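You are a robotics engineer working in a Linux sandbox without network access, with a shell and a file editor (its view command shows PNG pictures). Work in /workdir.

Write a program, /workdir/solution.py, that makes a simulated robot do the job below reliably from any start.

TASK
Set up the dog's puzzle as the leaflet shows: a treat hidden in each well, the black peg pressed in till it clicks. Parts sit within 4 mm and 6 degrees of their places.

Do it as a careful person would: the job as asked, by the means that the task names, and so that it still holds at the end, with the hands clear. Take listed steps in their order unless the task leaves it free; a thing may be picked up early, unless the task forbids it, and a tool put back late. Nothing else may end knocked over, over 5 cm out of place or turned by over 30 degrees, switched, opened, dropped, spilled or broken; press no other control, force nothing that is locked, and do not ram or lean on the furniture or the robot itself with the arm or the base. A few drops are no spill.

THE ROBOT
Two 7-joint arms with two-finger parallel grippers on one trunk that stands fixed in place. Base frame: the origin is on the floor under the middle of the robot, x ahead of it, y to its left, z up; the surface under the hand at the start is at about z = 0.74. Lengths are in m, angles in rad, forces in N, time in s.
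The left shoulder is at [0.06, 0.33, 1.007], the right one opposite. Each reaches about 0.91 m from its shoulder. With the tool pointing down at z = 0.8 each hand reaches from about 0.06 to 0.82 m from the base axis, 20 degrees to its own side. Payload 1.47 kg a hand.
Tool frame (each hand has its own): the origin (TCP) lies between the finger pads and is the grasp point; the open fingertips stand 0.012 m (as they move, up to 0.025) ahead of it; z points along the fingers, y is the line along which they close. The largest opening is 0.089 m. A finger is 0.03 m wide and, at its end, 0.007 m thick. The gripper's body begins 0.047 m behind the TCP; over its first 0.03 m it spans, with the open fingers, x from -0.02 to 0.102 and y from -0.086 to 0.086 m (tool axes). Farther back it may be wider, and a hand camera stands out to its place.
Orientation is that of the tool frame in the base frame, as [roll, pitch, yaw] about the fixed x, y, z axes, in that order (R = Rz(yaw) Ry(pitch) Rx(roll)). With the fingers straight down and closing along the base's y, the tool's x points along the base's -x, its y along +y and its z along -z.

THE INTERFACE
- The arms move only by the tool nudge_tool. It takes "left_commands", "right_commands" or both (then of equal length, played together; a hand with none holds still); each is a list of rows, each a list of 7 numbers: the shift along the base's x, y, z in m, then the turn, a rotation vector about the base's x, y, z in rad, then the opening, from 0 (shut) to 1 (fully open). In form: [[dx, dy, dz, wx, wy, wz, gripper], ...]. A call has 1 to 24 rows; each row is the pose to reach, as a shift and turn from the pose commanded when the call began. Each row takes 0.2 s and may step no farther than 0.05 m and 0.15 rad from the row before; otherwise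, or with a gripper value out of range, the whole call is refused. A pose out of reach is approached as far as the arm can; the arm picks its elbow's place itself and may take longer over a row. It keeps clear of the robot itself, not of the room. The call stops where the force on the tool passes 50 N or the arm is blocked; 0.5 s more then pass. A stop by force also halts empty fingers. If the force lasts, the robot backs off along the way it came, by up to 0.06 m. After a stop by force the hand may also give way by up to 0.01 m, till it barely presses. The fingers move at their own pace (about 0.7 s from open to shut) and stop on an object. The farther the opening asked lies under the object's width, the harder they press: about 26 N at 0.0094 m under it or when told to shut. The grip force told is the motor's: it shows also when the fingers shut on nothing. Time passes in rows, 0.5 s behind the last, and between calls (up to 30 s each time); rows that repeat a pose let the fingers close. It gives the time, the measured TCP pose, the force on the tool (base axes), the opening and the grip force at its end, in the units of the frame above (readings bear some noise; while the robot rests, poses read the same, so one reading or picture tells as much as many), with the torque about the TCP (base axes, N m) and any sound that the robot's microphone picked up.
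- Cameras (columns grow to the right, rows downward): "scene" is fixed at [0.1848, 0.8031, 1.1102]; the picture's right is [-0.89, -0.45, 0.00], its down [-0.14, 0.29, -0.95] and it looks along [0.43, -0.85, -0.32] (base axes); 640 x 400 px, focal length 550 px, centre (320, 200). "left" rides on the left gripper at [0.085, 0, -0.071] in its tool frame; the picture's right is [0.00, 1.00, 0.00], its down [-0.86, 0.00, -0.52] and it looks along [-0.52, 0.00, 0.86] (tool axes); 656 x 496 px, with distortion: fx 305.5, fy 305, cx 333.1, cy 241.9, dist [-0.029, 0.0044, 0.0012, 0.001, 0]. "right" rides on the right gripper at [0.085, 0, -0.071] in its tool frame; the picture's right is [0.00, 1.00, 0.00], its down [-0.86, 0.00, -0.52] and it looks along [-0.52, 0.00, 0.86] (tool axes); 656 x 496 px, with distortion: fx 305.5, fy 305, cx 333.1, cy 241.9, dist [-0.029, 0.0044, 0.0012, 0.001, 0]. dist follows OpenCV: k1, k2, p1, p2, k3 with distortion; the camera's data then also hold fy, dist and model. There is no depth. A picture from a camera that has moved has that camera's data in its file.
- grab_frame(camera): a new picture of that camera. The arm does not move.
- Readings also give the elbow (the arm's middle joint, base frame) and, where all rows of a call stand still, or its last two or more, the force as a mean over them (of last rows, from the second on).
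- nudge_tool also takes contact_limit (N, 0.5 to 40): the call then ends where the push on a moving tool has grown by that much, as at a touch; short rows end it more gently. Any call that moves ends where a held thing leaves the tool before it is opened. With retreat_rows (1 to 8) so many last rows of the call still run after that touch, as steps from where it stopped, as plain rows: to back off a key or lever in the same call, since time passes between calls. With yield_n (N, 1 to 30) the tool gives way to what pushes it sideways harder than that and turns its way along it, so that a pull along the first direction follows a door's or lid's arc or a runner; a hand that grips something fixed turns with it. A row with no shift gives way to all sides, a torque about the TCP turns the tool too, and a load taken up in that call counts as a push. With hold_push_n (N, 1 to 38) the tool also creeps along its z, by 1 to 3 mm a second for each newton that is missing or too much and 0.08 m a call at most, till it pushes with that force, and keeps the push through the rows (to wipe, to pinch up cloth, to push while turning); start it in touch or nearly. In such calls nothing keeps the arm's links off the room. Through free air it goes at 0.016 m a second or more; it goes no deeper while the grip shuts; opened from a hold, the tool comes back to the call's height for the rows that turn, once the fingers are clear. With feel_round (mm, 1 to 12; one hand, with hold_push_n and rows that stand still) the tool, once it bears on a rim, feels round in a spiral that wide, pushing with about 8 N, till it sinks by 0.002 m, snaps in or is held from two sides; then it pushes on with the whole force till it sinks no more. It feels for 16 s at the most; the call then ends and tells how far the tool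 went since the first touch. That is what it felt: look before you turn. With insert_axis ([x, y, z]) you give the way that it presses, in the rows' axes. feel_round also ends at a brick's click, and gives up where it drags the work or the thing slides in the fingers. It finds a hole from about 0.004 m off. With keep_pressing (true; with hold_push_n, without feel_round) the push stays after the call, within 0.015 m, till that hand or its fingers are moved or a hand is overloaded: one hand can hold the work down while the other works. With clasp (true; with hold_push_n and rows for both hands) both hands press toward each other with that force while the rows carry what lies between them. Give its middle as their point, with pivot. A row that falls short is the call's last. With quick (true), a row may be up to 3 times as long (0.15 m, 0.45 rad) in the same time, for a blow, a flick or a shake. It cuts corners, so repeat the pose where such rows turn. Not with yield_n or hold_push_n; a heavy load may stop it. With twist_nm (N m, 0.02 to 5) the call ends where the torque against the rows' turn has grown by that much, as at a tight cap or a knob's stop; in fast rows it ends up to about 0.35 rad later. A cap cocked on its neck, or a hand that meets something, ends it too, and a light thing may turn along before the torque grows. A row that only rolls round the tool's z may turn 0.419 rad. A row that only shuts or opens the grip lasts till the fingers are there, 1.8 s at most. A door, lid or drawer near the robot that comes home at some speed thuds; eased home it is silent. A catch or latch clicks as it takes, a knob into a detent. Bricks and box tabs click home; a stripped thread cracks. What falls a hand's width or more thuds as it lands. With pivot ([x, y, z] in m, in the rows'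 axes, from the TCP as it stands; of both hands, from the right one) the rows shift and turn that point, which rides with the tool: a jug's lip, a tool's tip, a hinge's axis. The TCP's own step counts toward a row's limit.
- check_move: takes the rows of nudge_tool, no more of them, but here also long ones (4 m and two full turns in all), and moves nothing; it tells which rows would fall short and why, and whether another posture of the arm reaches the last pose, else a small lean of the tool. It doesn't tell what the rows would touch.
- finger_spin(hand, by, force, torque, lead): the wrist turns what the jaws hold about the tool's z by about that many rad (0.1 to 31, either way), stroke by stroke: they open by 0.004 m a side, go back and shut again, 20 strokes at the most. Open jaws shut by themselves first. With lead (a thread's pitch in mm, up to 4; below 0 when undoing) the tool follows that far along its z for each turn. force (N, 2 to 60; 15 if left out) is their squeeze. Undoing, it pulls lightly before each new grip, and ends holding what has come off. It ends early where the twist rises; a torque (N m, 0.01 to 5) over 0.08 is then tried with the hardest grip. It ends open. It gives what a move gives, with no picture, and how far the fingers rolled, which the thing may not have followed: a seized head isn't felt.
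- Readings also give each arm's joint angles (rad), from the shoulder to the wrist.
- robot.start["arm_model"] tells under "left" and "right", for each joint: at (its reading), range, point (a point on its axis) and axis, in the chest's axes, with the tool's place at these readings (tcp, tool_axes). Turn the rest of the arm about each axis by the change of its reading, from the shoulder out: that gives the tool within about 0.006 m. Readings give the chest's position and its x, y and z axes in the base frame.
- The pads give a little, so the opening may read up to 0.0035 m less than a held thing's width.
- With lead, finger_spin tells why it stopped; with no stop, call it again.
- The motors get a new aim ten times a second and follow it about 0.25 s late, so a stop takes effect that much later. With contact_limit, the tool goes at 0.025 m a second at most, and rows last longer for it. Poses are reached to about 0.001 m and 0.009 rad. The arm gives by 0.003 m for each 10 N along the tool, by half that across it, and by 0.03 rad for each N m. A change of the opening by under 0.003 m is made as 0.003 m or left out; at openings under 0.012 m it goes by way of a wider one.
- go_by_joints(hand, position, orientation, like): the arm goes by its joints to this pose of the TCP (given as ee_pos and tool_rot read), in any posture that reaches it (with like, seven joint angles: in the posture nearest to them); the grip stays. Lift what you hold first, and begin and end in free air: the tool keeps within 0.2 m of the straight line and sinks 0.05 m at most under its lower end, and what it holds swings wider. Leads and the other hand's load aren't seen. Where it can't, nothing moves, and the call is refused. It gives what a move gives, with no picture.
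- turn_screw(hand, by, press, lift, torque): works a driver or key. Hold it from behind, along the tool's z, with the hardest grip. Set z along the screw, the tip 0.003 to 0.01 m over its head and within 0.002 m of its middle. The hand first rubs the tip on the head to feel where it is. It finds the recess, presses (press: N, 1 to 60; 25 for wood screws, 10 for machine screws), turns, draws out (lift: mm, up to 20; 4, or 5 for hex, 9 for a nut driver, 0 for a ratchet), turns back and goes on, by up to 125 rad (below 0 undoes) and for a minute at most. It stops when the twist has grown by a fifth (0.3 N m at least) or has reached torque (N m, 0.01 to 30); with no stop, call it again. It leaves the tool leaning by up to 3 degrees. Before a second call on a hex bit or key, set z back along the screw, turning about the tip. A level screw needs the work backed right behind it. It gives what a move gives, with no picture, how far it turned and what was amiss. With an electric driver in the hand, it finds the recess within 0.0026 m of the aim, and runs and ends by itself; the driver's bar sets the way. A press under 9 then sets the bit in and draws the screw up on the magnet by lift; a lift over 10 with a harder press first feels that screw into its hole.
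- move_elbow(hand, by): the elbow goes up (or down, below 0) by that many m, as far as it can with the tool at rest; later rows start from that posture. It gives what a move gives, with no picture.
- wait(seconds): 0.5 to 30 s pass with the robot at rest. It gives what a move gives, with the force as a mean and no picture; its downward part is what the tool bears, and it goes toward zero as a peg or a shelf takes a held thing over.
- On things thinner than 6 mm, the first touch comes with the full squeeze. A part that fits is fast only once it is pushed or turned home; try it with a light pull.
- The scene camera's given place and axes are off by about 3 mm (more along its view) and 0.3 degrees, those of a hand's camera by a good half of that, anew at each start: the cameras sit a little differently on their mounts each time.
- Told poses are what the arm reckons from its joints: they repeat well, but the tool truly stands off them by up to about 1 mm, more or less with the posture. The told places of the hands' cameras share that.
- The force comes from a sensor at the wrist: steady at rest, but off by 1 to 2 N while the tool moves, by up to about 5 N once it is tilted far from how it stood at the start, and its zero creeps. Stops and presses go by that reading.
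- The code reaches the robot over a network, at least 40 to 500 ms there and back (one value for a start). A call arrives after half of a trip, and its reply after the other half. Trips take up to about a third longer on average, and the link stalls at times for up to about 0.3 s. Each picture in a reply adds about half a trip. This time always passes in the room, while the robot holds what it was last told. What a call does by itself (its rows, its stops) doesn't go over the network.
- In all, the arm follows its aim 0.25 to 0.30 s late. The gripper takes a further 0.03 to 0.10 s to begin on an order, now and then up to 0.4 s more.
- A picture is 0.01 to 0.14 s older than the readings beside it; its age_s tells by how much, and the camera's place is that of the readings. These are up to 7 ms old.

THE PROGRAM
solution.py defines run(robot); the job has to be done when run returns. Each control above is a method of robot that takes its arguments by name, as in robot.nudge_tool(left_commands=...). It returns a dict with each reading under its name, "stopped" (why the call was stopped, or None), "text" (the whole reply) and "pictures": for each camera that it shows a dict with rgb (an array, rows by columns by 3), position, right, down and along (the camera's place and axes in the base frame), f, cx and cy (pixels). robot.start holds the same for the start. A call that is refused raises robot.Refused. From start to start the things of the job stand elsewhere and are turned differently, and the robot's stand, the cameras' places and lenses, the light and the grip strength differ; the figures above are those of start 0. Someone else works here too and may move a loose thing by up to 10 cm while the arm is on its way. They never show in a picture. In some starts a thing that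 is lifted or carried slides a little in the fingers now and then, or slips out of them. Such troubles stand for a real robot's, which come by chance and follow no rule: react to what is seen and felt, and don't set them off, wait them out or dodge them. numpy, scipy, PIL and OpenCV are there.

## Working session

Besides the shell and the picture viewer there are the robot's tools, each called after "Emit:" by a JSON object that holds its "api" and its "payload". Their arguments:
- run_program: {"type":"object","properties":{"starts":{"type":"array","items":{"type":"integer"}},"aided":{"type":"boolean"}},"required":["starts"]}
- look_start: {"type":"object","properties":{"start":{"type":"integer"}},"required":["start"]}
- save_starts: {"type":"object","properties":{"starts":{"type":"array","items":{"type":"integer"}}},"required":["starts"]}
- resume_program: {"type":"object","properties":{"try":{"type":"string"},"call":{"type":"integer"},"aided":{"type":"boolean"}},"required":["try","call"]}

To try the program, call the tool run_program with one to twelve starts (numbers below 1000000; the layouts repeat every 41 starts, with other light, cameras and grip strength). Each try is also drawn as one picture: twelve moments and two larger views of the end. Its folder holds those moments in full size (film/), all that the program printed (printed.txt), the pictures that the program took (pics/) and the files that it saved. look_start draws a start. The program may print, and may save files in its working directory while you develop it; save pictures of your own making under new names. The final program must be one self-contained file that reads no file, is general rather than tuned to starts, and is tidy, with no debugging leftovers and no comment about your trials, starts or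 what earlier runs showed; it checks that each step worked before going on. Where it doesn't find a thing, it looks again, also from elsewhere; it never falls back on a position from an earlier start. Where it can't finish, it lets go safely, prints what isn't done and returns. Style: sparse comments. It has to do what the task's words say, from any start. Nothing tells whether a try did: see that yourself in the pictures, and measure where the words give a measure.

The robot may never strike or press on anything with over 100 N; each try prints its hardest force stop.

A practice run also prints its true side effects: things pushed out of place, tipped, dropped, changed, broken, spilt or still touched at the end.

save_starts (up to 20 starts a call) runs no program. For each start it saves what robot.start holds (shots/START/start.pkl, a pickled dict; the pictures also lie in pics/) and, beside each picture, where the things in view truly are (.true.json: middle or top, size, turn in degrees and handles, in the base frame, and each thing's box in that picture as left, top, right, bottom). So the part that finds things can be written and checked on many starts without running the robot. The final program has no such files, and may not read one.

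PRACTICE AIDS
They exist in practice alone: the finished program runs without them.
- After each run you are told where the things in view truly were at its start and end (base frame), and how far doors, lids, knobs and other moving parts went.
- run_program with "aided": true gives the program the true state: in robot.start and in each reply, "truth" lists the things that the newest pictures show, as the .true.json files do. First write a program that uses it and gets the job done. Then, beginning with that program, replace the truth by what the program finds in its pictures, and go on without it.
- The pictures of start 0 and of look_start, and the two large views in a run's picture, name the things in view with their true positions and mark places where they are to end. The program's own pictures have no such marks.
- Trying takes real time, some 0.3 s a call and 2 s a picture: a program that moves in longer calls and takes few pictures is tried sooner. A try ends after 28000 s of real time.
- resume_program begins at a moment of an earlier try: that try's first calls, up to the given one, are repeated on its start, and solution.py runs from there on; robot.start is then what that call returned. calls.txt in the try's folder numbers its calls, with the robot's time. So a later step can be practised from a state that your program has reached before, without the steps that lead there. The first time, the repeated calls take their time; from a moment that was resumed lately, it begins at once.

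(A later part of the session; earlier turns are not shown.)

```bash
cd /workdir; cat src/a_model.py src/e_places.py src/d_arm.py
```

```text
"""Sets up the dog puzzle in the leaflet's order: treats, sliders, peg, treats, lids."""
import copy

import cv2
import numpy as np
from scipy.ndimage import gaussian_filter
from scipy.spatial import Delaunay
from scipy.spatial.transform import Rotation

MM = 0.001
PI = np.pi
UP = np.array([0.0, 0.0, 1.0])
TABLE_Z = 0.74
CAMERA = np.array([0.085, 0.0, -0.071])
CAMERA_PITCH = 0.544


class Trouble(Exception):
    """A step did not work out."""


# ---------------------------------------------------------------- geometry

def frame(p=(0, 0, 0), w=(0, 0, 0)):
    T = np.eye(4)
    T[:3, :3] = cv2.Rodrigues(np.array(w, float))[0]
    T[:3, 3] = p
    return T


def apply(T, P):
    return np.asarray(P) @ T[:3, :3].T + T[:3, 3]


def inverse(T):
    return np.linalg.inv(T)


def wrap(angle, period=2 * PI):
    return (angle + period / 2) % period - period / 2


def heading(v):
    return np.arctan2(v[..., 1], v[..., 0])


def norm(v):
    return np.linalg.norm(v, axis=-1)


def lean(T):
    return np.arccos(np.clip(T[2, 2], -1, 1))


def levelled(T):
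    return frame((T[0, 3], T[1, 3], TABLE_Z), UP * heading(T[:3, 0]))


def tool_axes(pose):
    """Axes of a pose (x, y, z, yaw, tilt, roll): the camera faces yaw, the fingers swing to it by tilt."""
    (c, ct, cr), (s, st, sr) = (np.moveaxis(f(pose[..., 3:, None]), -2, 0) for f in (np.cos, np.sin))
    ahead, left = np.concatenate([ct, 0 * ct, st], -1), np.concatenate([-sr * st, -cr, sr * ct], -1)
    return np.stack([c * ahead - s * left, s * ahead + c * left, np.concatenate([cr * st, -sr, -cr * ct], -1)], -2)


def tool_frame(pose):
    T = frame(pose[:3])
    T[:3, :3] = tool_axes(np.asarray(pose))
    return T


# ---------------------------------------------------------------- shapes, as convex pieces given in mm

def lathe(*profile, at=(0, 0), sides=36):
    a = np.arange(sides) * 2 * PI / sides
    return MM * np.vstack([np.c_[at[0] + r * np.cos(a), at[1] + r * np.sin(a), 0 * a + z] for r, z in profile])


def box(xs, ys, zs, cuts=2):
    return MM * np.array([(x, y, z) for x in np.linspace(*xs, cuts) for y in ys for z in zs], float)


def grid(xs, ys, zs, counts):
    axes = [np.linspace(*span, n) for span, n in zip((xs, ys, zs), counts)]
    return MM * np.stack(np.meshgrid(*axes, indexing="ij"), -1).reshape(-1, 3)


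def plate(half_x, half_y, corner, zs):
    a = np.arange(4)[:, None] * PI / 2 + np.linspace(0, PI / 2, 4)
    middles = np.array([(1, 1), (-1, 1), (-1, -1), (1, -1)]) * (half_x - corner, half_y - corner)
    rim = (middles[:, None] + corner * np.stack([np.cos(a), np.sin(a)], -1)).reshape(-1, 2)
    return MM * np.vstack([np.c_[rim, np.full(len(rim), z)] for z in zs])


def fingertip(opening):
    """How far the fingertips stand ahead of the TCP; they swing on 55 mm links."""
    return np.sqrt(0.055 ** 2 - (opening / 2 - 0.009) ** 2) - 0.030


def finger_pieces(opening):
    w, t = opening / 2 / MM, fingertip(opening) / MM
    one = [box((-15, 15), (w, w + 7), (t - 34, t)),
           box((-10, 10), (w + 1, w + 14), (t - 55, t - 13)),
           np.vstack([box((-15, 15), (w + 4, w + 20), (t - 55, t - 39)), box((-15, 15), (10, 28), (-80, -76))]),
           np.vstack([box((-8, 8), (w + 15, w + 38), (t - 60, t - 52)), box((-8, 8), (27, 43), (-95, -85))])]
    return one + [piece * (1, -1, 1) for piece in one]


FLOOR = 32
CHANNEL_Y = 45
CHANNEL_WELLS = {"green": (-110, CHANNEL_Y), "orange": (-59, CHANNEL_Y), "purple": (-8, CHANNEL_Y)}
ROUND_WELLS = {"blue": (95, -50), "yellow": (0, -50), "red": (-95, -50)}
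WELLS = {**CHANNEL_WELLS, **ROUND_WELLS}
PEG_HOLE = (27.4, CHANNEL_Y)
PEG_LOOSE, PEG_HOME, PEG_LENGTH = 17, 7, 52
PEG_LEAN = 1.44
DISH_FLOOR = 4
WELL_FLOOR = 7
TREAT_HEIGHT = 16
BAY = (105, CHANNEL_Y)
SLAB = np.vstack([plate(150, 95, 5, (0, FLOOR)), box((-140, 140), (-95, 95), (0, FLOOR), 15)])
RAILS = [box((-147, 145), (3, 16), (FLOOR, 41), 15), box((-147, 145), (74, 87), (FLOOR, 41), 15),
         box((-147, 60), (3, 24), (41, 46), 11), box((-147, 60), (66, 87), (41, 46), 11),
         box((-147, -136.5), (3, 87), (FLOOR, 46))]

SHAPES = {
    "board": [SLAB] + RAILS,
    "slider": [plate(25, 28, 4.5, (0, 7)), lathe((7.7, 7), (7.7, 20)),
               lathe((7.7, 20), (10.4, 24), (10.4, 32), (8.3, 34))],
    "lid": [lathe((16.5, 0), (16.5, 7)), lathe((26, 7), (26, 12)), lathe((8, 12), (8, 25)),
            lathe((8, 25), (10.5, 29), (10.5, 37), (9, 39))],
    "peg": [lathe((5, 0), (6.5, 1.7), (6.5, 37)), lathe((6.5, 36.5), (11.7, 39), (11.7, 50.7), (10.7, 52))],
    "treat": [np.vstack([plate(6.7, 6.7, 0.2, (0, 16)), plate(8, 8, 1.5, (0.5, 15.5)), plate(8.5, 8.5, 2, (2, 14))])],
    "block": [plate(25, 25, 2, (0, 18))],
    "leaflet": [MM * np.array([(0.5 * s, y, 0.87 * s) for s in np.linspace(0, 300, 9) for y in (-210, 210)])],
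}

# Outlines of the board: colour, whether it lies inside (1) or outside (-1), and pieces.
BOARD_OUTLINES = [("timber", 1, SHAPES["board"]), ("brown", 1, RAILS)] + [
    (colour, side, [lathe((r, FLOOR), at=at, sides=60)])
    for colour, at in ROUND_WELLS.items() for side, r in ((1, 34), (-1, 28))]


def ring_pieces(at):
    inner, outer = (lathe((r, FLOOR), at=at, sides=16) for r in (29.5, 34))
    return [np.array([inner[i - 1], inner[i], outer[i], outer[i - 1]]) for i in range(16)]


# Hue and its half range in degrees, least and most saturation.
COLOURS = {"red": (1, 10, 0.38, 2), "orange": (22, 9, 0.66, 2), "yellow": (49, 8, 0.44, 2),
           "green": (124, 36, 0.19, 2), "blue": (221, 20, 0.24, 2), "purple": (278, 34, 0.19, 2),
           "brown": (17, 12, 0.24, 0.72), "timber": (28, 20, 0.19, 0.7)}


class Thing:
    def __init__(self, name, kind, colour):
        self.name, self.kind, self.colour = name, kind, colour
        self.pieces = SHAPES[kind]
        self.outlines = BOARD_OUTLINES if kind == "board" else [(colour, 1, self.pieces)]
        self.points = np.vstack(self.pieces)
        self.middle = (self.points.min(0) + self.points.max(0)) / 2
        self.T, self.score, self.missing, self.grip = None, 0.0, False, None

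    @property
    def centre(self):
        return apply(self.T, self.middle)

    def solid(self, T=None):
        return [apply(self.T if T is None else T, piece) for piece in self.pieces]



# ---------------------------------------------------------------- grasps and places

CARRY = 0.08
# Per kind, in mm: the grip point's height on the thing, its width there, the opening to come with,
# and the height on the thing that the fingers must stay above.
GRIPS = {"treat": (12.5, 17, 27, 6.5), "slider": (28, 21, 42, 16), "lid": (33, 21, 44, 16), "peg": (45, 23, 38, -99)}
RIM_GRIPS = {"slider": (3.5, 56, 74, -99), "lid": (9.5, 52, 70, -99)}      # for when it lies on its knob
BY_SHAFT, BY_ENDS = (12, 13, 26, -99), (26, 52, 66, -99)                    # for a peg that is hemmed in
GENTLE = 0.0125     # the opening to ask for on a treat, which is brittle
TILTS = (0, 0.18, 0.35, 0.5, 0.62, 0.74, 0.84, 0.93)
ASIDES = MM * np.array([0, -4, 4, -8, 8, -11, 11])


def tipped(thing):
    return thing.kind in RIM_GRIPS and lean(thing.T) > 1.2


def grip_of(thing):
    return MM * np.array(thing.grip or (RIM_GRIPS if tipped(thing) else GRIPS)[thing.kind])


def grip_point(thing, T=None):
    return apply(thing.T if T is None else T, UP * grip_of(thing)[0])


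def grasps(thing, heights, yaw=0.0):
    """Tool poses that take the thing by its knob, rim, head or upper half."""
    if thing.kind == "treat":
        square = heading(thing.T[:3, 0]) + np.arange(4) * PI / 2
        poses = deepest(thing, heights, square, TILTS[:4])
        for askew in (0, 0.2, 0.4, 0.6, 0.78):
            if not len(poses):
                poses = np.vstack([deepest(thing, heights, np.r_[square - askew, square + askew], TILTS[:5], aside)
                                   for aside in ASIDES])
        return poses
    if lean(thing.T) < 0.1:
        yaws = yaw + np.arange(24) * PI / 12
        stretched = [deepest(thing, heights, yaws, [TILTS[-2]], aside) for aside in (-0.002, 0.003)]
        return np.vstack([deepest(thing, heights, yaws, TILTS), *stretched])
    if thing.grip is BY_ENDS:
        yaws = heading(thing.T[:3, 2]) + np.array([-PI, PI]) / 2
        return np.vstack([deepest(thing, heights, yaws, TILTS[:4], aside) for aside in ASIDES])
    poses = []
    for roll in (0,) if thing.kind == "slider" else (0, -0.14, 0.14, -0.26, 0.26):      # about its axis, for reach
        askew = np.arcsin(np.clip(np.tan(roll) / np.tan(lean(thing.T)), -1, 1))
        yaws = heading(thing.T[:3, 2]) + np.array([askew, PI - askew])
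        poses.append(deepest(thing, heights, yaws, TILTS + (-0.18, -0.35, -0.5), roll=roll))
    return np.vstack(poses)


def deepest(thing, heights, yaws, tilts, aside=None, roll=0.0):
    """For each yaw and tilt the deepest grasp that there is room for, if any; aside is off the pads' middle."""
    _, width, opening, floor = grip_of(thing)
    poses = np.array([[(0, 0, 0, yaw, tilt, roll)] * 12 for tilt in tilts for yaw in yaws], float)
    axes, tilt = tool_axes(poses), poses[..., 4]
    inward = np.linspace(0.012, 0.003 if lean(thing.T) > 0.1 else 0.001, 12) + 0 * tilt
    aside = np.clip(-0.02 * tilt, -0.008, 0.008) if aside is None else aside + 0 * tilt
    on_pad = np.stack([aside, 0 * tilt, fingertip(width) - inward], -1)
    poses[..., :3] = grip_point(thing) - (axes @ on_pad[..., None])[..., 0]
    tips, bulk = (poses[..., None, :3] + np.vstack(points) @ axes.swapaxes(-1, -2)
                  for points in zip(hand_points(width), hand_points(opening)))
    own = apply(inverse(thing.T), tips)
    room = ((heights.gap(tips) > 0.002) & (heights.gap(bulk, True) > 0.009)
            & ((own[..., 2] > floor) | (norm(own[..., :2]) > 0.04)).all(-1))
    return poses[np.arange(len(poses)), room.argmax(1)][room.any(1)]


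class Place:
    """A pose to set a thing down in, given in the board's frame or else the base's."""

    def __init__(self, T, board=None, period=None, cost=0.0):
        self.T, self.board, self.period, self.cost = T, board, period, cost

    def pose(self):
        return self.board.T @ self.T if self.board else self.T

    def tools(self, thing, held, near=None):
        """Tool poses that put the thing there, or the one nearest to a yaw; held is its pose in the tool's frame."""
        T, axis = self.pose(), held[:3, 2]
        level = np.array([0, 0, 0, 0, np.arctan2(axis[0], -axis[2]), -np.arcsin(axis[1])])
        if thing.grip is BY_ENDS:
            yaws, tilts, level = np.array([heading(T[:3, 2]) + np.sign(axis[1]) * PI / 2]), 0, np.zeros(6)
        elif lean(T) > 0.1:
            yaws, tilts = heading(T[:3, 2]) + np.array([0, PI]), wrap(level[4] + lean(T) * np.array([-1, 1]))
        elif self.period:
            yaws = heading(T[:3, 0]) - heading(tool_axes(level) @ held[:3, 0]) + np.arange(0, 6.2, self.period)
            tilts = level[4]
        else:
            yaws, tilts = (near or 0) + np.arange(18) * PI / 9, level[4]
        poses = np.tile(level, (len(yaws), 1))
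        poses[:, 3], poses[:, 4] = (near or 0) + wrap(yaws - (near or 0)), tilts
        poses[:, :3] = T[:3, 3] - tool_axes(poses) @ held[:3, 3]
        if not self.board:
            poses[:, 2] = TABLE_Z - lowest(thing, held, poses)
        return poses if near is None else poses[abs(poses[:, 3] - near).argmin()]


def lowest(thing, held, poses):
    """Height of the held thing's lowest point over the TCP."""
    return (tool_axes(poses)[..., 2, :] @ apply(held, thing.points).T).min(-1)


def on_board(at, z):
    return frame(MM * np.array([*at, z]))


# The sliders end a little deeper than their wells' middles, which leaves the peg room.
SLIDER_HOMES = {c: on_board((x, CHANNEL_Y), FLOOR) for c, x in zip(CHANNEL_WELLS, (-110.3, -59.6, -8.8))}
LID_HOMES = {c: on_board(at, FLOOR - 7) for c, at in ROUND_WELLS.items()}
# A treat is let go where the fingers stay clear of the board and of the channel's lips.
TREAT_DROPS = {c: on_board(at, FLOOR + (3 if c in CHANNEL_WELLS else -3)) for c, at in WELLS.items()}
PEG_DROP = on_board(PEG_HOLE, FLOOR - 8)


def cruise(start, ends, height):
    """Paths that rise to the height, cross over and come down to the ends."""
    start, ends = np.broadcast_arrays(np.atleast_2d(start), np.atleast_2d(ends))
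    a, b = (raised(pose, np.maximum(height - pose[:, 2], 0)) for pose in (start, ends))
    return np.concatenate([line(start, a, CROSSING.start), line(a, b, len(CROSSING)), line(b, ends, 3)], 1)


def variants(paths, shoulder):
    """Crossings as they are, with less tilt in their middle to spare the wrist, and drawn in towards the shoulder."""
    eased, drawn = paths.copy(), paths.copy()
    phase = np.linspace(0, PI, len(CROSSING) + 1)[1:]
    eased[:, CROSSING, 4] *= 1 - 0.85 * np.sin(phase) ** 2
    a, b = (paths[:, k - 1, None, :2] for k in (CROSSING.start, CROSSING.stop))
    along = a + (b - a) * np.sin(phase[:, None] / 2) ** 2
    drawn[:, CROSSING, :2] = along + 0.2 * np.sin(phase[:, None]) * (shoulder[:2] - along)
    return np.concatenate([paths, eased, drawn])

# ---------------------------------------------------------------- room to move

GRIPPER_BODY = np.vstack([grid((-24, 24), (-50, 50), (-45, -45), (3, 5, 1)),
                          grid((-55, -55), (-25, 25), (-116, -72), (1, 3, 3)),
                          grid((72, 108), (-20, 20), (-95, -57), (3, 3, 2)),
                          lathe((40, -135), (45, -190), (50, -240), sides=10)])


def hand_points(opening):
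    """Points on the fingers' ends, and on the bulk of the hand behind them."""
    w, t = opening / 2 / MM, fingertip(opening) / MM
    tips = np.vstack([grid((-15, 15), (w, w + 7), (t, t), (7, 3, 1)),
                      grid((-15, 15), (w, w + 7), (t - 30, t - 5), (2, 2, 6)),
                      grid((-10, 10), (w + 14, w + 14), (t - 35, t - 7), (3, 1, 4))])
    links = np.vstack([grid((-15, 15), (w + 18, w + 18), (t - 43, t - 43), (2, 1, 1)),
                       grid((-7, 7), (w + 42, w + 42), (t - 58, t - 58), (2, 1, 1))])
    return np.vstack([tips, tips * (1, -1, 1)]), np.vstack([links, links * (1, -1, 1), GRIPPER_BODY])


class Heights:
    """Height maps of everything on the table: true to size, and with a safety margin."""
    CELL, ORIGIN, SIZE = 0.0015, np.array([-0.3, -0.95]), (1000, 1270)

    def __init__(self, things):
        self.fine = np.full(self.SIZE, TABLE_Z, np.float32)
        pieces, self.to_leaflet = [], frame((-9, 0, 0))
        for thing in things:
            if thing.kind == "leaflet":
                self.to_leaflet = inverse(thing.T)
                pieces += [apply(thing.T, box((0.5 * s - 8, 190), (-216, 216), (0, 0.87 * s + 9)))
                           for s in range(0, 301, 10)]
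            else:
                pieces += thing.solid()
        pieces += [box((1070, 1300), (-1000, 1000), (0, 3000)), box((-300, 1300), (-1000, -720), (0, 3000))]
        for piece in sorted(pieces, key=lambda P: P[:, 2].max()):
            corners = np.round((piece[:, 1::-1] - self.ORIGIN[::-1]) / self.CELL * 8).astype(np.int32)
            cv2.fillConvexPoly(self.fine, cv2.convexHull(corners), float(piece[:, 2].max()), cv2.LINE_8, 3)
        self.wide = cv2.dilate(self.fine, cv2.getStructuringElement(cv2.MORPH_ELLIPSE, (15, 15)))

    def under(self, P, wide=False):
        i = np.clip(np.round((P[..., :2] - self.ORIGIN) / self.CELL).astype(int), 0, np.array(self.SIZE) - 1)
        return (self.wide if wide else self.fine)[i[..., 0], i[..., 1]]

    def gap(self, P, wide=False):
        return (P[..., 2] - self.under(P, wide)).min(-1)

    def berth(self, P):
        """How far the points keep from the leaflet, which a light touch would topple."""
        x, y, z = np.moveaxis(apply(self.to_leaflet, P), -1, 0)
        return norm(np.maximum(np.stack([0.5 * z - 0.87 * x, abs(y) - 0.21, z - 0.261], -1), 0)).min(-1)


def line(a, b, count):
    """Poses from just after a up to b, for whole batches: (n, count, 6)."""
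    a, b = np.broadcast_arrays(np.atleast_2d(a), np.atleast_2d(b))
    return a[:, None] + (b - a)[:, None] * (np.arange(1, count + 1) / count)[:, None]


CROSSING = range(2, 20)     # a path's poses between its rise and its descent


def raised(pose, by):
    return pose + np.multiply.outer(by, (0, 0, 1, 0, 0, 0))


# ---------------------------------------------------------------- one arm

class Arm:
    def __init__(self, robot, side):
        self.robot, self.side = robot, side
        model, chest = robot.start["arm_model"][side], np.array(robot.start["chest position"])
        self.zero, self.range = np.array(model["at"]), np.array(model["range"])
        self.points, self.tcp = np.array(model["point"]) + chest, np.array(model["tcp"]) + chest
        self.axes = np.array(model["axis"]) / norm(np.array(model["axis"]))[:, None]
        self.tool_axes = np.array(model["tool_axes"]).T
        self.skew = np.cross(np.eye(3), self.axes[:, None])
        self.shoulder = self.points[0]
        self.mount, self.grey, self.other = np.zeros(6), None, None
        self.widest = robot.start[side + "_opening"]
        self.width = self.widest
        self.read(robot.start)
        self.aim, self.parked_q = self.tool, self.q
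        self.load, self.held = None, None

    def read(self, reply):
        self.reply = reply
        self.tool = frame(reply[self.side + "_ee_pos"])
        self.tool[:3, :3] = Rotation.from_euler("xyz", reply[self.side + "_tool_rot"]).as_matrix()
        self.q = np.array(reply[self.side + "_joint angles"])
        self.opening = reply[self.side + "_opening"]
        usual = heading(self.tool[:3, 3] - self.shoulder) + self.q[6] * np.sign(self.axes[6, 2])
        yaw = usual + wrap(heading(self.tool[:3, 1]) + PI / 2 - usual)
        self.pose = np.r_[self.tool[:3, 3], yaw, np.arctan2(self.tool[2, 0], -self.tool[2, 2]),
                          -np.arcsin(self.tool[2, 1])]

    def unwound(self, poses):
        """The same poses, with the yaw at which the wrist is least wound up."""
        poses = np.array(poses, float)
        outward = heading(poses[..., :3] - self.shoulder)
        poses[..., 3] = outward + wrap(poses[..., 3] - outward)
        return poses

    def kinematics(self, q):
        R, t = np.tile(np.eye(3), (len(q), 1, 1)), np.zeros((len(q), 3))
        points, axes = [], []
        for angle, point, axis, K in zip((q - self.zero).T, self.points, self.axes, self.skew):
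            points.append(R @ point + t)
            axes.append(R @ axis)
            R = R @ (np.eye(3) + np.sin(angle)[:, None, None] * K + (1 - np.cos(angle))[:, None, None] * (K @ K))
            t = points[-1] - R @ point
        return R @ self.tcp + t, R @ self.tool_axes, np.stack(points, 1), np.stack(axes, 1)

    def solve(self, q, poses, rounds=2, level=0.0):
        """Least joint motion to the poses, as the robot does it; level draws the elbow upright."""
        goal = tool_axes(poses)
        for _ in range(rounds):
            p, R, points, axes = self.kinematics(q)
            miss = np.c_[poses[:, :3] - p, np.cross(R, goal, axis=1).sum(2) / 2]
            J = np.concatenate([np.cross(axes, p[:, None] - points), axes], 2)
            pull = np.zeros_like(q)
            pull[:, 2] = -level * q[:, 2]
            wanted = (miss - (pull[:, None] @ J)[:, 0])[..., None]
            step = J @ np.linalg.solve(J.transpose(0, 2, 1) @ J + 1e-5 * np.eye(6), wanted)
            q = q + np.clip(pull + step[..., 0], -0.5, 0.5)
        return q

    def skeleton(self, q):
        p, _, points, _ = self.kinematics(q)
        elbow, wrist, flange = points[:, 3], points[:, 4], points[:, 6]
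        return np.stack([elbow, (2 * elbow + wrist) / 3, (elbow + 2 * wrist) / 3, wrist,
                         (wrist + flange) / 2, flange, (flange + p) / 2, p], 1)

    def rehearse(self, q, paths, heights, opening, loads):
        """Cost of each path (infinite where it can't be done) and its last joints; loads are points on the tool."""
        q = np.array(np.broadcast_to(q, (len(paths), 7)))
        cost, strain = np.zeros(len(paths)), np.zeros(len(paths))
        tips, bulk = hand_points(opening)
        neighbour = self.other.skeleton(self.other.parked_q[None])[0]

        def margins(q):
            return np.c_[q[:, 5] - 0.2, q[:, 3] - 0.56, 2.98 - q[:, 3],
                         np.minimum(q - self.range[:, 0], self.range[:, 1] - q)[:, [0, 1, 2, 4, 6]] - 0.1]

        least = np.minimum(margins(q) - 0.03, 0)
        for k in range(paths.shape[1]):
            live = np.flatnonzero(np.isfinite(cost))
            if not len(live):
                break
            poses, before = paths[live, k], q[live]
            q[live] = now = self.solve(before, poses)
            bones, axes = self.skeleton(now), tool_axes(poses).transpose(0, 2, 1)
            fine, coarse, load = (poses[:, None, :3] + points @ axes for points in (tips, bulk, loads[live]))
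            room = margins(now)
            ok = ((room > least[live]).all(1) & (norm(bones[:, -1] - poses[:, :3]) < 0.003)
                  & (heights.gap(fine) > 0.0008) & (heights.gap(coarse, True) > 0.008)
                  & (heights.gap(bones[:, :4], True) > 0.08) & (heights.berth(bones[:, :6]) > 0.075)
                  & (norm(bones[:, :, None] - neighbour).min((1, 2)) > 0.2))
            berth = heights.berth(np.concatenate([fine, coarse, load], 1))
            cost[live] += (1 if k in CROSSING else 0.2) * (0.014 / np.maximum(berth, 0.008)) ** 3
            if k in CROSSING:
                ok &= (berth > 0.008) & (heights.gap(load) > 0.005)
            tight = np.maximum(1 - room / (0.3, 0.3, 0.2, 0.3, 0.3, 0.3, 0.3, 0.6), 0).sum(1)
            tight += 0.5 * (heights.gap(fine, True) < 0) + 0.5 * (heights.gap(coarse, True) < 0.02)
            strain[live] = np.maximum(strain[live], tight)
            cost[live] += np.where(ok, 0.1 * abs(now - before) @ (1, 1, 2, 1, 2, 1, 1), np.inf)
        return cost + strain, q

    def nudge(self, tools, **options):
        turn = self.aim[:3, :3].T
        rows = [[*(T[:3, 3] - self.aim[:3, 3]), *Rotation.from_matrix(T[:3, :3] @ turn).as_rotvec(),
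                 self.width / self.widest] for T in tools]
        reply = self.robot.nudge_tool(**{self.side + "_commands": np.array(rows).tolist()}, **options)
        self.read(reply)
        self.other.read(reply)
        slack = inverse(tools[-1]) @ self.tool
        turned = Rotation.from_matrix(slack[:3, :3]).as_rotvec()
        arrived = not reply["stopped"] and norm(slack[:3, 3]) < 0.004 and norm(turned) < 0.03
        self.aim = tools[-1] @ frame(0.3 * slack[:3, 3], 0.3 * turned) if arrived else self.tool
        return arrived

    def follow(self, path, step=0.03, **options):
        """Moves through the poses; tells whether the tool got to the last."""
        path = np.vstack([self.pose, path])
        legs = np.diff(path, axis=0)
        along = np.r_[0, np.cumsum(np.maximum(norm(legs[:, :3]) / step, norm(legs[:, 3:]) / 0.125) + 1e-9)]
        marks = np.linspace(0, along[-1], int(np.ceil(along[-1])) + 1)[1:]
        tools = [tool_frame(pose) for pose in np.stack([np.interp(marks, along, column) for column in path.T], 1)]
        tools.append(tools[-1])
        chunks = np.array_split(np.array(tools), -(-len(tools) // 24))
        return all(self.nudge(chunk, **options) for chunk in chunks)

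    def move(self, path, step=0.03, **options):
        if not self.follow(path, step, **options):
            raise Trouble("the %s hand was held up" % self.side)

    def rise(self, by):
        """Goes straight up, slowly at first."""
        self.follow([raised(self.pose, by)], 0.012)

    def grip(self, width):
        self.width = min(width, self.widest)
        self.nudge([self.aim] * 2)

    def push(self, force, rows, **options):
        """Bears straight down for a while; tells whether that made a sound."""
        self.nudge([self.aim] * rows, hold_push_n=force, insert_axis=[0, 0, -1], **options)
        self.aim = self.tool
        return bool(self.reply.get("heard"))

    def look(self, reply=None):
        picture = (reply or self.robot.grab_frame(camera=self.side))["pictures"][self.side]
        view = View(picture, self.tool, self.opening, self.mount, self.grey)
        self.grey = view.grey
        return view

    def swing_to(self, pose):
        """Goes by the joints to the pose, with the elbow upright; a wide swing is made only well above the table."""
        outward, sense = heading(pose[:3] - self.shoulder), np.sign(self.axes[0, 2])
        seed = np.array([[sense * outward, 0.2, 0, 1.8, 0, 1.14, sense * (outward - pose[3])]])
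        like = self.solve(seed, pose[None], 30, 0.3)[0]
        sound = (abs(like) < (2, 1.9, 0.3, 3, 2, 3, 2.9)).all() and like[5] > 0.3
        if sound and (min(pose[2], self.pose[2]) > TABLE_Z + 0.22 or abs(like - self.q).max() < 1.0):
            angles = Rotation.from_matrix(tool_axes(pose)).as_euler("xyz")
            try:
                self.read(self.robot.go_by_joints(hand=self.side, position=pose[:3].tolist(),
                                                  orientation=angles.tolist(), like=like.tolist()))
                self.aim = self.tool
            except self.robot.Refused:
                pass
```

```bash
cd /workdir; cat src/b_vision.py src/c_search.py; cat tools/sim.py; cat tools/build.sh
```

```text
# ---------------------------------------------------------------- pictures

def ramp(x, middle, width):
    return np.clip((x - middle) / width + 0.5, 0, 1)


class View:
    """An undistorted hand-camera picture with the table's grey scaled to 1."""

    def __init__(self, picture, tool, opening, mount, grey):
        self.K = np.array([[picture["f"], 0, picture["cx"]],
                           [0, picture.get("fy", picture["f"]), picture["cy"]], [0, 0, 1]])
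        rgb = cv2.undistort(picture["rgb"].astype(np.float32), self.K, np.array(picture.get("dist", [0.0] * 5)))
        self.size = rgb.shape[:2]
        self.tool, self.told = tool, frame(picture["position"])
        self.told[:3, :3] = np.array([picture["right"], picture["down"], picture["along"]]).T
        self.remount(mount)
        self.scale = picture["f"] / (self.T[2, 3] - TABLE_Z)
        self.hidden = self.mask([apply(tool, piece) for piece in finger_pieces(opening)], 4)
        self.hidden[-int(0.1 * self.size[0]):] = True
        self.grey = self.table_grey(rgb) if grey is None else grey
        self.rgb = cv2.GaussianBlur(rgb / self.grey.astype(np.float32), (0, 0), 0.9)
        self.hsv = cv2.cvtColor(self.rgb, cv2.COLOR_RGB2HSV)
        self.wood, self.maps = np.zeros(self.size, bool), {}

    def remount(self, mount):
        self.T = self.told @ frame(mount[:3], mount[3:])
        self.inv = inverse(self.T)

    def without(self, pieces, grow=3):
        """The same picture with the pieces blanked out."""
        view = copy.copy(self)
        view.hidden = self.hidden | self.mask(pieces, grow)
        return view

    def table_grey(self, rgb):
        uv = np.mgrid[4:self.size[1]:6, 4:self.size[0]:6].reshape(2, -1).T
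        P = self.on_plane(uv, TABLE_Z)
        uv = uv[(abs(P[:, 0] - 0.53) < 0.3) & (abs(P[:, 1]) < 0.53) & ~self.hidden[uv[:, 1], uv[:, 0]]]
        seen = rgb[uv[:, 1], uv[:, 0]]
        return np.median(seen[np.ptp(seen, axis=1) < 0.3 * seen.max(1)], axis=0)

    def project(self, P, inv=None):
        Q = apply(self.inv if inv is None else inv, P) @ self.K.T
        return Q[..., :2] / np.maximum(Q[..., 2:], 1e-3)

    def rays(self, uv):
        return (np.c_[np.atleast_2d(uv), np.ones(len(np.atleast_2d(uv)))] @ inverse(self.K).T) @ self.T[:3, :3].T

    def on_plane(self, uv, z):
        d = self.rays(uv)
        return self.T[:3, 3] + d * (z - self.T[2, 3]) / np.minimum(d[:, 2:], -1e-3)

    def hull(self, piece):
        piece = piece[apply(self.inv, piece)[:, 2] > 0.015]
        if len(piece) < 3:
            return piece[:0], np.zeros((0, 2))
        uv = self.project(piece)
        order = cv2.convexHull(uv.astype(np.float32), returnPoints=False).ravel()
        return piece[order], uv[order]

    def mask(self, pieces, grow=0):
        mask = np.zeros(self.size, np.uint8)
        for piece in pieces:
            uv = self.hull(piece)[1]
            if len(uv) > 2:
                corners = np.round(uv * 8).astype(np.int32)
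                cv2.fillConvexPoly(mask, corners, 1, cv2.LINE_8, 3)
                if grow:
                    cv2.polylines(mask, [corners], True, 1, 2 * grow, cv2.LINE_8, 3)
        return mask.astype(bool)

    def colour(self, name):
        if name not in self.maps:
            h, s, v = cv2.split(self.hsv)
            if name == "black":         # against the board, only its lack of colour tells it from shadow
                gloss, body = (np.ones([int(size * self.scale) | 1] * 2) for size in (0.007, 0.035))
                matt = cv2.morphologyEx(v, cv2.MORPH_OPEN, gloss)
                around = cv2.morphologyEx(matt, cv2.MORPH_CLOSE, body) + 0.01
                self.maps[name] = (ramp(-s * v / (v + 0.1), -0.18, 0.12)
                                   * np.where(self.wood, 1, ramp(-matt / around, -0.62, 0.36)))
            elif name == "dark":
                self.maps[name] = ramp(-v, -0.5, 0.5)
            elif name == "paper":
                self.maps[name] = ramp(v, 1.25, 0.4) * ramp(-s, -0.2, 0.1)
            else:
                hue, span, least, most = COLOURS[name]
                if name == "orange":        # gloss pales it, but it stays redder than wood
                    s = np.maximum(s, self.rgb[..., 0] - self.rgb[..., 1] + 0.29)
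                self.maps[name] = (ramp(-abs(wrap(h - hue, 360)), -span, 0.5 * span) * ramp(s, least, 0.14)
                                   * ramp(-s, -most, 0.1) * ramp(v, 0.14, 0.1))
        return self.maps[name]

    def sample(self, image, uv):
        flat = np.asarray(uv, np.float32).reshape(-1, uv.shape[-2], 2)
        out = cv2.remap(image.astype(np.float32, copy=False), flat, None, cv2.INTER_LINEAR)
        return out.reshape(uv.shape[:-1] + image.shape[2:])

    def free(self, uv):
        u, v = np.moveaxis(np.round(uv).astype(int), -1, 0)
        ok = (u > 3) & (v > 3) & (u < self.size[1] - 4) & (v < self.size[0] - 4)
        ok[ok] = ~self.hidden[v[ok], u[ok]]
        return ok

    def outline(self, pieces, spacing):
        """Points on the silhouette of the pieces, and its outward normals in the picture."""
        hulls = [hull for hull in map(self.hull, pieces) if len(hull[0]) > 2]
        sides = []
        for _, uv in hulls:
            edge = np.roll(uv, -1, 0) - uv
            normal = edge[:, ::-1] * (1, -1) / (norm(edge)[:, None] + 1e-9)
            sides.append((normal, (normal * uv).sum(1)))
        points, normals = [np.zeros((0, 3))], [np.zeros((0, 2))]
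        for i, (P, _) in enumerate(hulls):
            edge = np.roll(P, -1, 0) - P
            ends = np.cumsum(norm(edge))
            s = np.arange(spacing / 2, ends[-1], spacing)
            k = np.searchsorted(ends, s)
            Q, n = P[k] + edge[k] * (1 - (ends[k] - s) / norm(edge)[k])[:, None], sides[i][0][k]
            beside = self.project(Q) + 1.5 * n
            keep = np.ones(len(Q), bool)
            for j, (normal, offset) in enumerate(sides):
                if j != i:
                    keep &= (beside @ normal.T - offset).max(1) > 0
            points.append(Q[keep])
            normals.append(n[keep])
        return np.vstack(points), np.vstack(normals)

    def edges(self, thing, T, reach):
        """Rows of model point, normal, matching picture edge and its strength."""
        found = [np.zeros((0, 8))]
        steps = np.arange(-reach - 3, reach + 4)
        spacing = {"board": 2.5, "leaflet": 5}.get(thing.kind, 0.8) * MM
        for colour, side, pieces in thing.outlines:
            P, n = self.outline([apply(T, piece) for piece in pieces], spacing)
            uv = self.project(P)
            keep = self.free(uv)
            P, n, uv = P[keep], n[keep], uv[keep]
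            if not len(P):
                continue
            line = uv[:, None] + steps[:, None] * n[:, None]
            inside, rgb = self.sample(self.colour(colour), line), self.sample(self.rgb, line)
            change = rgb[:, 4:-2] - rgb[:, 2:-4]
            slope = norm(change - 0.8 * change.mean(-1, keepdims=True))
            drop = np.maximum(side * (inside[:, :-6] + inside[:, 1:-5] - inside[:, 5:-1] - inside[:, 6:]) / 2, 0)
            if colour == "black":
                bare = self.sample(self.wood, uv) < 0.5
                slope[bare] = np.maximum(change[bare].mean(-1), 0) / (rgb[bare, 3:-3].mean(-1) + 0.1)
                drop[bare] = np.minimum(2.5 * slope[bare], 1) * ramp(inside[bare, :-6], 0.2, 0.4)
            drop *= self.free(line[:, 3:-3])
            score = slope * drop * np.exp(-0.5 * (steps[3:-3] / reach) ** 2)
            rows, k = np.arange(len(P)), np.clip(score.argmax(1), 1, 2 * reach - 1)
            a, b, c = slope[rows, k - 1], slope[rows, k], slope[rows, k + 1]
            shift = k - reach + np.clip((c - a) / np.maximum(4 * b - 2 * a - 2 * c, 1e-6), -1, 1)
            found.append(np.c_[apply(inverse(T), P), n, uv + shift[:, None] * n, drop[rows, k]])
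        return np.vstack(found)

    def misfit(self, edges, T, inv=None):
        return ((self.project(apply(T, edges[:, :3]), inv) - edges[:, 5:7]) * edges[:, 3:5]).sum(1)


def robust_step(residuals, x, spread, weights, scale):
    """Reweighted Gauss-Newton on pixel residuals, with x held near zero by its spread."""
    free = np.flatnonzero(spread)
    r = residuals(x)
    J = np.stack([(residuals(x + 1e-5 * np.eye(len(x))[i]) - r) / 1e-5 for i in free], 1)
    prior, step = 1 / spread[free] ** 2, np.zeros(len(free))
    for _ in range(3):
        w = 0.25 * weights / (1 + ((r + J @ step) / scale) ** 2)
        step = -np.linalg.solve(J.T @ (J * w[:, None]) + np.diag(prior), J.T @ (w * r) + prior * x[free])
    x = x.copy()
    x[free] += step
    return x


FLAT = (0.02, 0.02, 0.0007, 0, 0, 0.5)
LEVEL = (0.02, 0.02, 0.01, 0, 0, 0.5)
LOOSE = (0.02, 0.02, 0.02, 0.5, 0.5, 0.5)


def fit(thing, T, views, spread=FLAT, reaches=(10, 6, 4, 3), about=None):
    """Refines a pose by its outlines; returns it with the share of them that match."""
    about = frame(apply(T, thing.middle)) if about is None else about
    rest = inverse(about) @ T
    x, spread = np.zeros(6), np.array(spread, float)

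    def pose(x):
        return about @ frame(x[:3], x[3:]) @ rest

    def residuals(x):
        return np.concatenate([view.misfit(e, pose(x)) for view, e in zip(views, edges)])

    for reach in reaches:
        edges = [view.edges(thing, pose(x), reach) for view in views]
        weights = np.concatenate([e[:, 7] for e in edges])
        if len(weights) < 12:
            return T, 0.0
        x = robust_step(residuals, x, spread, weights, reach / 4)
    return pose(x), np.mean((abs(residuals(x)) < 1.5) & (weights > 0.25))


def support(board, T, view):
    """The share of matching edges among those that fix the board along, or across, its length."""
    edges = view.edges(board, T, 3)
    misfit = view.misfit(edges, T)
    good = (abs(misfit) < 2) & (edges[:, 7] > 0.2)
    say = [(view.misfit(edges, T @ frame(step)) - misfit) ** 2 for step in MM * np.eye(3)[:2]]
    return min(weight[good].sum() / (weight.sum() + 10) for weight in say)


def calibrate(board, views):
    """Fits the camera's seat on its mount together with the board; returns the seat and the match."""
    spread = np.array([0.02, 0.02, 0, 0, 0, 0.2, 0.002, 0.002, 0.003, 0.003, 0.003, 0.003])
    x = np.zeros(12)

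    def pose(x):
        return levelled(board.T) @ frame(x[:3], x[3:6])

    def residuals(x):
        seat = frame(x[6:9], x[9:])
        return np.concatenate([v.misfit(e, pose(x), inverse(v.told @ seat)) for v, e in zip(views, edges)])

    for reach in (12, 8, 5, 3, 3):
        edges = [view.edges(board, pose(x), reach) for view in views]
        weights = np.concatenate([e[:, 7] for e in edges])
        x = robust_step(residuals, x, spread, 0.2 * weights, reach / 4)
        for view in views:
            view.remount(x[6:])
    return x[6:], min(np.mean((abs(v.misfit(e, pose(x))) < 1.5) & (e[:, 7] > 0.25)) if len(e) else 0
                      for v, e in zip(views, edges))


# ---------------------------------------------------------------- finding things

def spot_board(view):
    """The board's likeliest pose by its three coloured rings, as (score, pose)."""
    cell = 0.003
    x, y = np.meshgrid(np.arange(0.15, 0.95, cell), np.arange(-0.6, 0.6, cell), indexing="ij")
    uv = view.project(np.stack([x, y, 0 * x + TABLE_Z + FLOOR * MM], -1))
    r = np.hypot(*np.mgrid[-15:16, -15:16]) * cell / MM
    ring, around = abs(r - 31) < 3, (abs(r - 22) < 3) | (abs(r - 40) < 3)
    kernel = (ring / ring.sum() - around / around.sum()).astype(np.float32)
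    match = {c: cv2.filter2D(view.sample(view.colour(c) * ~view.hidden, uv), -1, kernel) for c in ROUND_WELLS}
    best, found = 0.0, None
    for yaw in np.radians(np.arange(0, 360, 2.0)):
        turn = frame(w=UP * yaw)[:2, :2]
        total = sum(np.roll(match[c], -np.round(turn @ at * MM / cell).astype(int), (0, 1))
                    for c, at in ROUND_WELLS.items())
        k = np.unravel_index(total.argmax(), total.shape)
        if total[k] > best:
            best, found = total[k], frame((x[k], y[k], TABLE_Z), UP * yaw)
    return best, found


def spot_leaflet(views):
    """The leaflet's pose from the white rim of its lower half, or None."""
    rim = [(6, y, 0, -1) for y in np.linspace(-195, 195, 14)]
    rim += [(s, 202 * k, k, 0) for s in np.linspace(15, 150, 10) for k in (-1, 1)]
    s, y, sideways, upward = np.array(rim).T
    inner = MM * np.c_[0.5 * s, y, 0.87 * s]
    outer = inner + 22 * MM * np.c_[0.5 * upward, sideways, 0.87 * upward]
    feet = np.array([(x, y, TABLE_Z) for x in np.arange(0.7, 1.0, 0.007) for y in np.arange(-0.4, 0.4, 0.01)])
    best, found = 8, None
    for yaw in np.radians(np.arange(-21, 22, 3.0)):
        total = np.zeros(len(feet))
        for view in views:
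            a, b = (view.project(feet[:, None] + apply(frame(w=UP * yaw), P)) for P in (inner, outer))
            paper = view.colour("paper")
            total += (view.free(a) * view.free(b) * (view.sample(paper, a) - view.sample(paper, b))).sum(1)
        if total.max() > best:
            best, found = total.max(), frame(feet[total.argmax()], UP * yaw)
    return found


def resting(thing, turn):
    """The thing's pose, so turned, on a level surface at z = 0 with its middle over the origin."""
    T = frame(-apply(turn, thing.middle)) @ turn
    T[2, 3] -= apply(T, thing.points)[:, 2].min()
    return T


def leaning(towards, by):
    return frame(w=UP * towards) @ frame(w=(0, by, 0))


def resting_poses(thing):
    around = np.arange({"peg": 8, "slider": 4, "lid": 1}.get(thing.kind, 2)) * PI / 4
    return [resting(thing, leaning(yaw, PEG_LEAN if thing.kind == "peg" else 0)) for yaw in around]


def overlap(thing, T, views):
    """How well the thing's silhouettes and the patches of its colour there agree, from 0 to 1."""
    common = either = 0
    for view in views:
        inside, near = (view.mask(thing.solid(T), grow) & ~view.hidden for grow in (0, 5))
        colour = view.colour(thing.colour)
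        common, either = common + colour[inside].sum(), either + inside.sum() + colour[near & ~inside].sum()
    return common / max(either, 60)


def in_sight(thing, T, view):
    return view.free(view.project(apply(T, thing.points))).mean()


def patches(view, colour, thinnest):
    """Size and middle, in pixels, of the colour's patches that are at least so thick."""
    mask = ((view.colour(colour) > 0.5) & ~view.hidden).astype(np.uint8)
    mask = cv2.morphologyEx(mask, cv2.MORPH_CLOSE, np.ones((3, 3)))
    thin = int(thinnest * view.scale) | 1
    mask = cv2.morphologyEx(mask, cv2.MORPH_OPEN, cv2.getStructuringElement(cv2.MORPH_ELLIPSE, (thin, thin)))
    _, _, stats, middles = cv2.connectedComponentsWithStats(mask)
    return [(area, uv) for area, uv in zip(stats[1:, 4], middles[1:]) if area >= 25]


def glimpses(thing, view, level, thinnest=0.0):
    """Places, so many mm over the table, where a patch has the thing's colour and size, with its area."""
    lying = resting_poses(thing)[0]
    height = apply(lying, thing.points)[:, 2].mean()
    for area, uv in patches(view, thing.colour, thinnest):
        there = frame(view.on_plane(uv, TABLE_Z + level * MM + height)[0] - height * UP)
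        if on_table(there[:3, 3]) and 0.35 < area / max(view.mask(thing.solid(there @ lying)).sum(), 1) < 2.6:
            yield there, area


def spot(thing, view):
    """Poses at which the picture shows such a thing resting on the table, as (score, pose), best first."""
    found = []
    for there, area in glimpses(thing, view, DISH_FLOOR if thing.kind == "treat" else 0):
        reach = int(np.clip(0.2 * np.sqrt(area), 4, 14))
        score, T = best_fit(thing, [there @ T for T in resting_poses(thing)], [view], FLAT, (reach, reach, 4, 3))
        found.append((score * in_sight(thing, T, view), T))
    return sorted((pair for pair in found if pair[0] > 0.3), key=lambda pair: -pair[0])


def carve(thing, views, near):
    """Likely poses of a thing near a point, however it is turned: they fill what has its colour in all pictures."""
    cells = grid(*[(-90, 90)] * 3, [61] * 3)
    shown = 1.0 * (near[2] + cells[:, 2] > TABLE_Z)
    for view in views:
        uv = view.project(near + cells).reshape(61, -1, 2)
        shown *= np.where(view.free(uv), 0.1 + 0.9 * view.sample(view.colour(thing.colour), uv), 0.5).ravel()
    places = np.argsort(-gaussian_filter(shown.reshape(61, 61, 61), 2).ravel() * (norm(cells) < 0.05))[:400]
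    body = grid(*zip(thing.points.min(0) / MM, thing.points.max(0) / MM), [9] * 3)
    body = body[np.any([Delaunay(piece).find_simplex(body) >= 0 for piece in thing.pieces], 0)]
    found = []
    for turn in Rotation.random(800, np.random.default_rng(0)).as_rotvec():
        T = frame(w=turn) @ frame(-body.mean(0))
        filled = shown[places[:, None] + np.round(apply(T, body) / 0.003).astype(int) @ (61 * 61, 61, 1)].mean(1)
        found.append((filled.max(), frame(near + cells[places[filled.argmax()]]) @ T))
    poses, found = [], [T for _, T in sorted(found, key=lambda pair: -pair[0])[:120]]
    for T in sorted(found, key=lambda T: -overlap(thing, T, views)):
        if len(poses) < 6 and all(T[:3, 2] @ other[:3, 2] < 0.94 for other in poses):
            poses.append(T)
    return poses + [T @ frame(w=UP * PI / 2) for T in poses if thing.kind == "slider"]


def best_fit(thing, starts, views, spread, reaches):
    """The best of the fits that don't sink into the table, as (score, pose)."""
    best = (0.0, starts[0])
    for start in starts:
        T, share = fit(thing, start, views, spread, reaches)
        if share > max(best[0], 0.2) and apply(T, thing.points)[:, 2].min() > TABLE_Z - 0.005:
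            best = max(best, (share * overlap(thing, T, views), T), key=lambda pair: pair[0])
    return best


def squares(view, T, span):
    """How well an even, sharp-edged square like a treat's top shows at each mm of a plane: scores, yaws, places."""
    x, y = np.mgrid[-span[0] - 12:span[0] + 13, -span[1] - 12:span[1] + 13]
    places = MM * np.stack([x, y, 0 * x], -1)
    image = np.log(view.sample(view.rgb, view.project(apply(T, places))) + 0.04)
    u, v = np.mgrid[-12:13, -12:13]
    yaws, sides = np.arange(60) * PI / 30, []
    for yaw in yaws:
        out, along = u * np.cos(yaw) + v * np.sin(yaw), v * np.cos(yaw) - u * np.sin(yaw)
        inner, outer = (np.maximum(1 - abs(out - d), 0) * (abs(along) < 5.5) for d in (7, 9.8))
        sides.append(norm(cv2.filter2D(image, -1, inner / inner.sum() - outer / outer.sum())))
    weakest = np.array(sides).reshape(4, 15, *x.shape).min(0)
    mean, power = (cv2.blur(image ** n, (11, 11)) for n in (1, 2))
    scores = weakest.max(0) - np.sqrt(np.maximum(power - mean ** 2, 0).sum(-1))
    return [result[12:-12, 12:-12] for result in (scores, yaws[weakest.argmax(0)], places)]


def on_table(p):
    return 0.2 < p[0] < 1.03 and -0.68 < p[1] < 0.6

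"""Kinematic dry run of the whole job with perfect perception."""
import os; os.environ['OMP_NUM_THREADS']=os.environ['OPENBLAS_NUM_THREADS']='1'
import vis
from vis import *
from plantest import world, truth, warp
import pickle,time,io,contextlib
cv2.setNumThreads(1)
class Stub:
    def __init__(s,arm): s.T=arm.tool@NOM; s.tool=arm.tool; s.told=s.T
    def remount(s,m): pass
    def without(s,*a): return s
class Bot:
    Refused=RuntimeError
    def __init__(s,st): s.start=st; s.state={k:v for k,v in st.items() if k.startswith(('left','right'))}; s.n=0; s.bad=[]; s.t=0; s.H=None; s.last=np.zeros(3); s.berth={False:(999,''),True:(999,'')}
    def put(s,a,q,T):
        s.state[a.side+'_joint angles']=q.tolist(); s.state[a.side+'_ee_pos']=T[:3,3].tolist(); s.state[a.side+'_tool_rot']=Rotation.from_matrix(T[:3,:3]).as_euler('xyz').tolist()
    def nudge_tool(s,**k):
        side='left' if 'left_commands' in k else 'right'; a=getattr(s.job,side); q=a.q[None]; s.n+=1; stopped=None
        for r in k[side+'_commands']:
            T=frame(a.aim[:3,3]+r[:3]); T[:3,:3]=frame(w=r[3:6])[:3,:3]@a.aim[:3,:3]; s.t+=.2
            pose=np.r_[T[:3,3],heading(T[:3,1])+PI/2,np.arctan2(T[2,0],-T[2,2]),-np.arcsin(T[2,1])]
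            q=a.solve(q,pose[None],3)
            if s.H is None: s.H=Heights([s.job.leaflet])
            P=np.vstack([*hand_points(s.state[side+'_opening'])]+([apply(a.held,a.load.points)] if a.load else []))
            b=float(s.H.berth(apply(T,P))); flat=norm(T[:2,3]-s.last[:2])>.008; s.last=T[:3,3]
            s.berth[flat]=min(s.berth[flat],(round(b*1000),a.load.kind if a.load else ''))
            if (q[0]<a.range[:,0]).any() or (q[0]>a.range[:,1]).any() or norm(a.kinematics(q)[0][0]-T[:3,3])>.004:
                s.bad.append((s.n,side,q[0].round(2))); q=np.clip(q,*a.range.T)
        s.put(a,q[0],T); w=r[6]*a.widest; s.t+=1
        was=s.state[side+'_opening']
        near=[t for t in s.job.things() if t.kind in GRIPS and norm(grip_point(t)-T[:3,3])<.03]
        if a.load: w=max(w,was)
        elif near and was>.025: w=max(w,GRIPS[near[0].kind][1]*MM)
        s.state[side+'_opening']=w
        return dict(s.state,stopped=stopped,heard='snap')
    def go_by_joints(s,hand,position,orientation,like):
        a=getattr(s.job,hand); T=frame(position); T[:3,:3]=Rotation.from_euler('xyz',orientation).as_matrix()
        pose=np.r_[T[:3,3],heading(T[:3,1])+PI/2,np.arctan2(T[2,0],-T[2,2]),-np.arcsin(T[2,1])]
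        s.put(a,a.solve(np.array(like)[None],pose[None],8)[0],T); s.t+=2; return dict(s.state,stopped=None)
def scatter(J,rng):
    J.board.T=frame((rng.uniform(.44,.63),rng.uniform(-.18,.03),.74),UP*rng.uniform(-PI,PI))
    J.leaflet.T=frame((rng.uniform(.83,.88),rng.uniform(-.1,0),.74))
    J.block.T=frame((.707,-.323,.74)); taken=[(J.block.T[:2,3],.036)]
    def free(p,r):
        b=abs(apply(inverse(J.board.T),np.r_[p,.74])[:2])-(.15,.095)
        return norm(np.maximum(b,0))>r+.02 and all(norm(p-c)>r+s+.015 for c,s in taken) and not (p[0]>J.leaflet.T[0,3]-r-.03 and abs(p[1]-J.leaflet.T[1,3])<.21+r+.02)
    def draw(lo,hi,r):
        while True:
            p=rng.uniform(lo,hi)
            if free(p,r): taken.append((p,r)); return p
    D=frame((*draw((.62,.15),(.74,.31),.08),.744),UP*rng.uniform(-2,-1.3))
    for t,(x,y) in zip(J.treats,[(x,y) for x in (-.045,0,.045) for y in (-.023,.023)]): t.T=D@frame((x,y,0),UP*rng.uniform(-.4,.4))
    for t in J.lids.values(): t.T=frame((*draw((.40,.05),(.93,.5),.028),.74))
    for t in J.sliders.values(): t.T=frame((*draw((.38,-.5),(.87,-.08),.038),.74),UP*rng.uniform(-PI,PI))
    J.peg.T=frame((*draw((.42,-.5),(.81,0),.03),.74))@resting(J.peg,leaning(rng.uniform(-PI,PI),PEG_LEAN))
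class Dry(Job):
    def look(s,arm): return Stub(arm)
    def track_board(s,v): return True
    seek_board=track_board
    def note(s,v,but=None): pass
    def sight(s,t,v,spread=None):
        s.record(t,t.T)
        if t not in s.asked and t not in s.riding and s.rng.random()<s.chance: s.asked.add(t); t.missing=True; return False
        return True
    def sight_load(s,a,v): pass
    def holds_treat(s,v,c): return any(norm(t.centre[:2]-s.point(WELLS[c],0)[:2])<.01 for t in s.treats)
    def lid_shows(s,v,l): return norm((s.true if l.T is None else l.T)[:2,3]-s.point(ROUND_WELLS[l.colour],0)[:2])<.01
    def count_treats(s):
        for t in s.treats: t.missing=False
    def locate(s,t):
        s.true=t.T; Seeker.locate(s,t)
    def measure(s,t,p,views): s.record(t,s.true if t.T is None else t.T); return True
    def peg_in_hole(s):
        p=s.point(PEG_HOLE,PEG_LOOSE+PEG_LENGTH); s.view_of(s.handiest(p),p,.15); return norm(s.peg.centre[:2]-p[:2])<.01
    def plan(s,t,places,arms=None):
        r=Mover.plan(s,t,places,arms)
        if not arms: s.notes.append(t.kind[0]+('%s%.1f'%(r[1].side[0].upper(),r[0]) if r[1] else 'XX'))
        return r
def dry(seed,chance=0.3):
    s=seed%20; W=world(s); bot=Bot(W.robot.start); J=Dry(bot); bot.job=J; J.rng=np.random.default_rng(seed); J.asked=set(); J.chance=chance; J.notes=[]
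    for a,b in zip([J.board,J.leaflet,J.block,*J.parts],[W.board,W.leaflet,W.block,*W.parts]): a.T=b.T; a.score=1
    J.treats=W.treats
    if seed>=20 or any(t.T is None for t in J.parts) or len(J.treats)!=6:
        J.treats=[new_treat() for _ in range(6)]; scatter(J,J.rng)
    J.views=[Stub(a) for a in J.arms]
    vis.calibrate=lambda b,v:(np.zeros(6),1); vis.spot_leaflet=lambda v:None; vis.glimpses=lambda t,*a:[(J.true,1)]
    return J
def play(seed):
    import importlib; keep=vis.glimpses,vis.spot_leaflet
    t0=time.process_time(); J=dry(seed); out=io.StringIO(); bot=J.robot
    follow=Arm.follow
    def soft(a,path,step=.03,**o):
        if o.get('contact_limit')==3: path=[raised(a.pose,-.028)]
        return follow(a,path,step,**o)
    Arm.follow=soft; vis.Job_=vis.Job; vis.Job=lambda r:J
    try:
        with contextlib.redirect_stdout(out): vis.run(bot)
    finally: Arm.follow=follow; vis.Job=vis.Job_; vis.glimpses,vis.spot_leaflet=keep
    lines=[l for l in out.getvalue().splitlines() if 'not where it was' not in l and 'is set up' not in l]
    return '%d %s B%s n%d cpu%.0f %s %s'%(seed,' '.join(J.notes),list(bot.berth.values()),bot.n,time.process_time()-t0,bot.bad[:2] or '',lines[:3]+lines[-1:] if len(lines)>4 else lines or '')
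Dry.__mro__
if __name__=='__main__':
    from multiprocessing import Pool
    seeds=eval(sys.argv[1])
    for o in Pool(2).imap(play,seeds): print(o,flush=True)
#!/bin/bash
cd /workdir
if [ "$1" = final ]; then cat src/[a-y]_*.py > solution.py; else cat src/[a-z]_*.py > solution.py; fi
python -m py_compile solution.py && wc -l solution.py; rm -rf __pycache__
```

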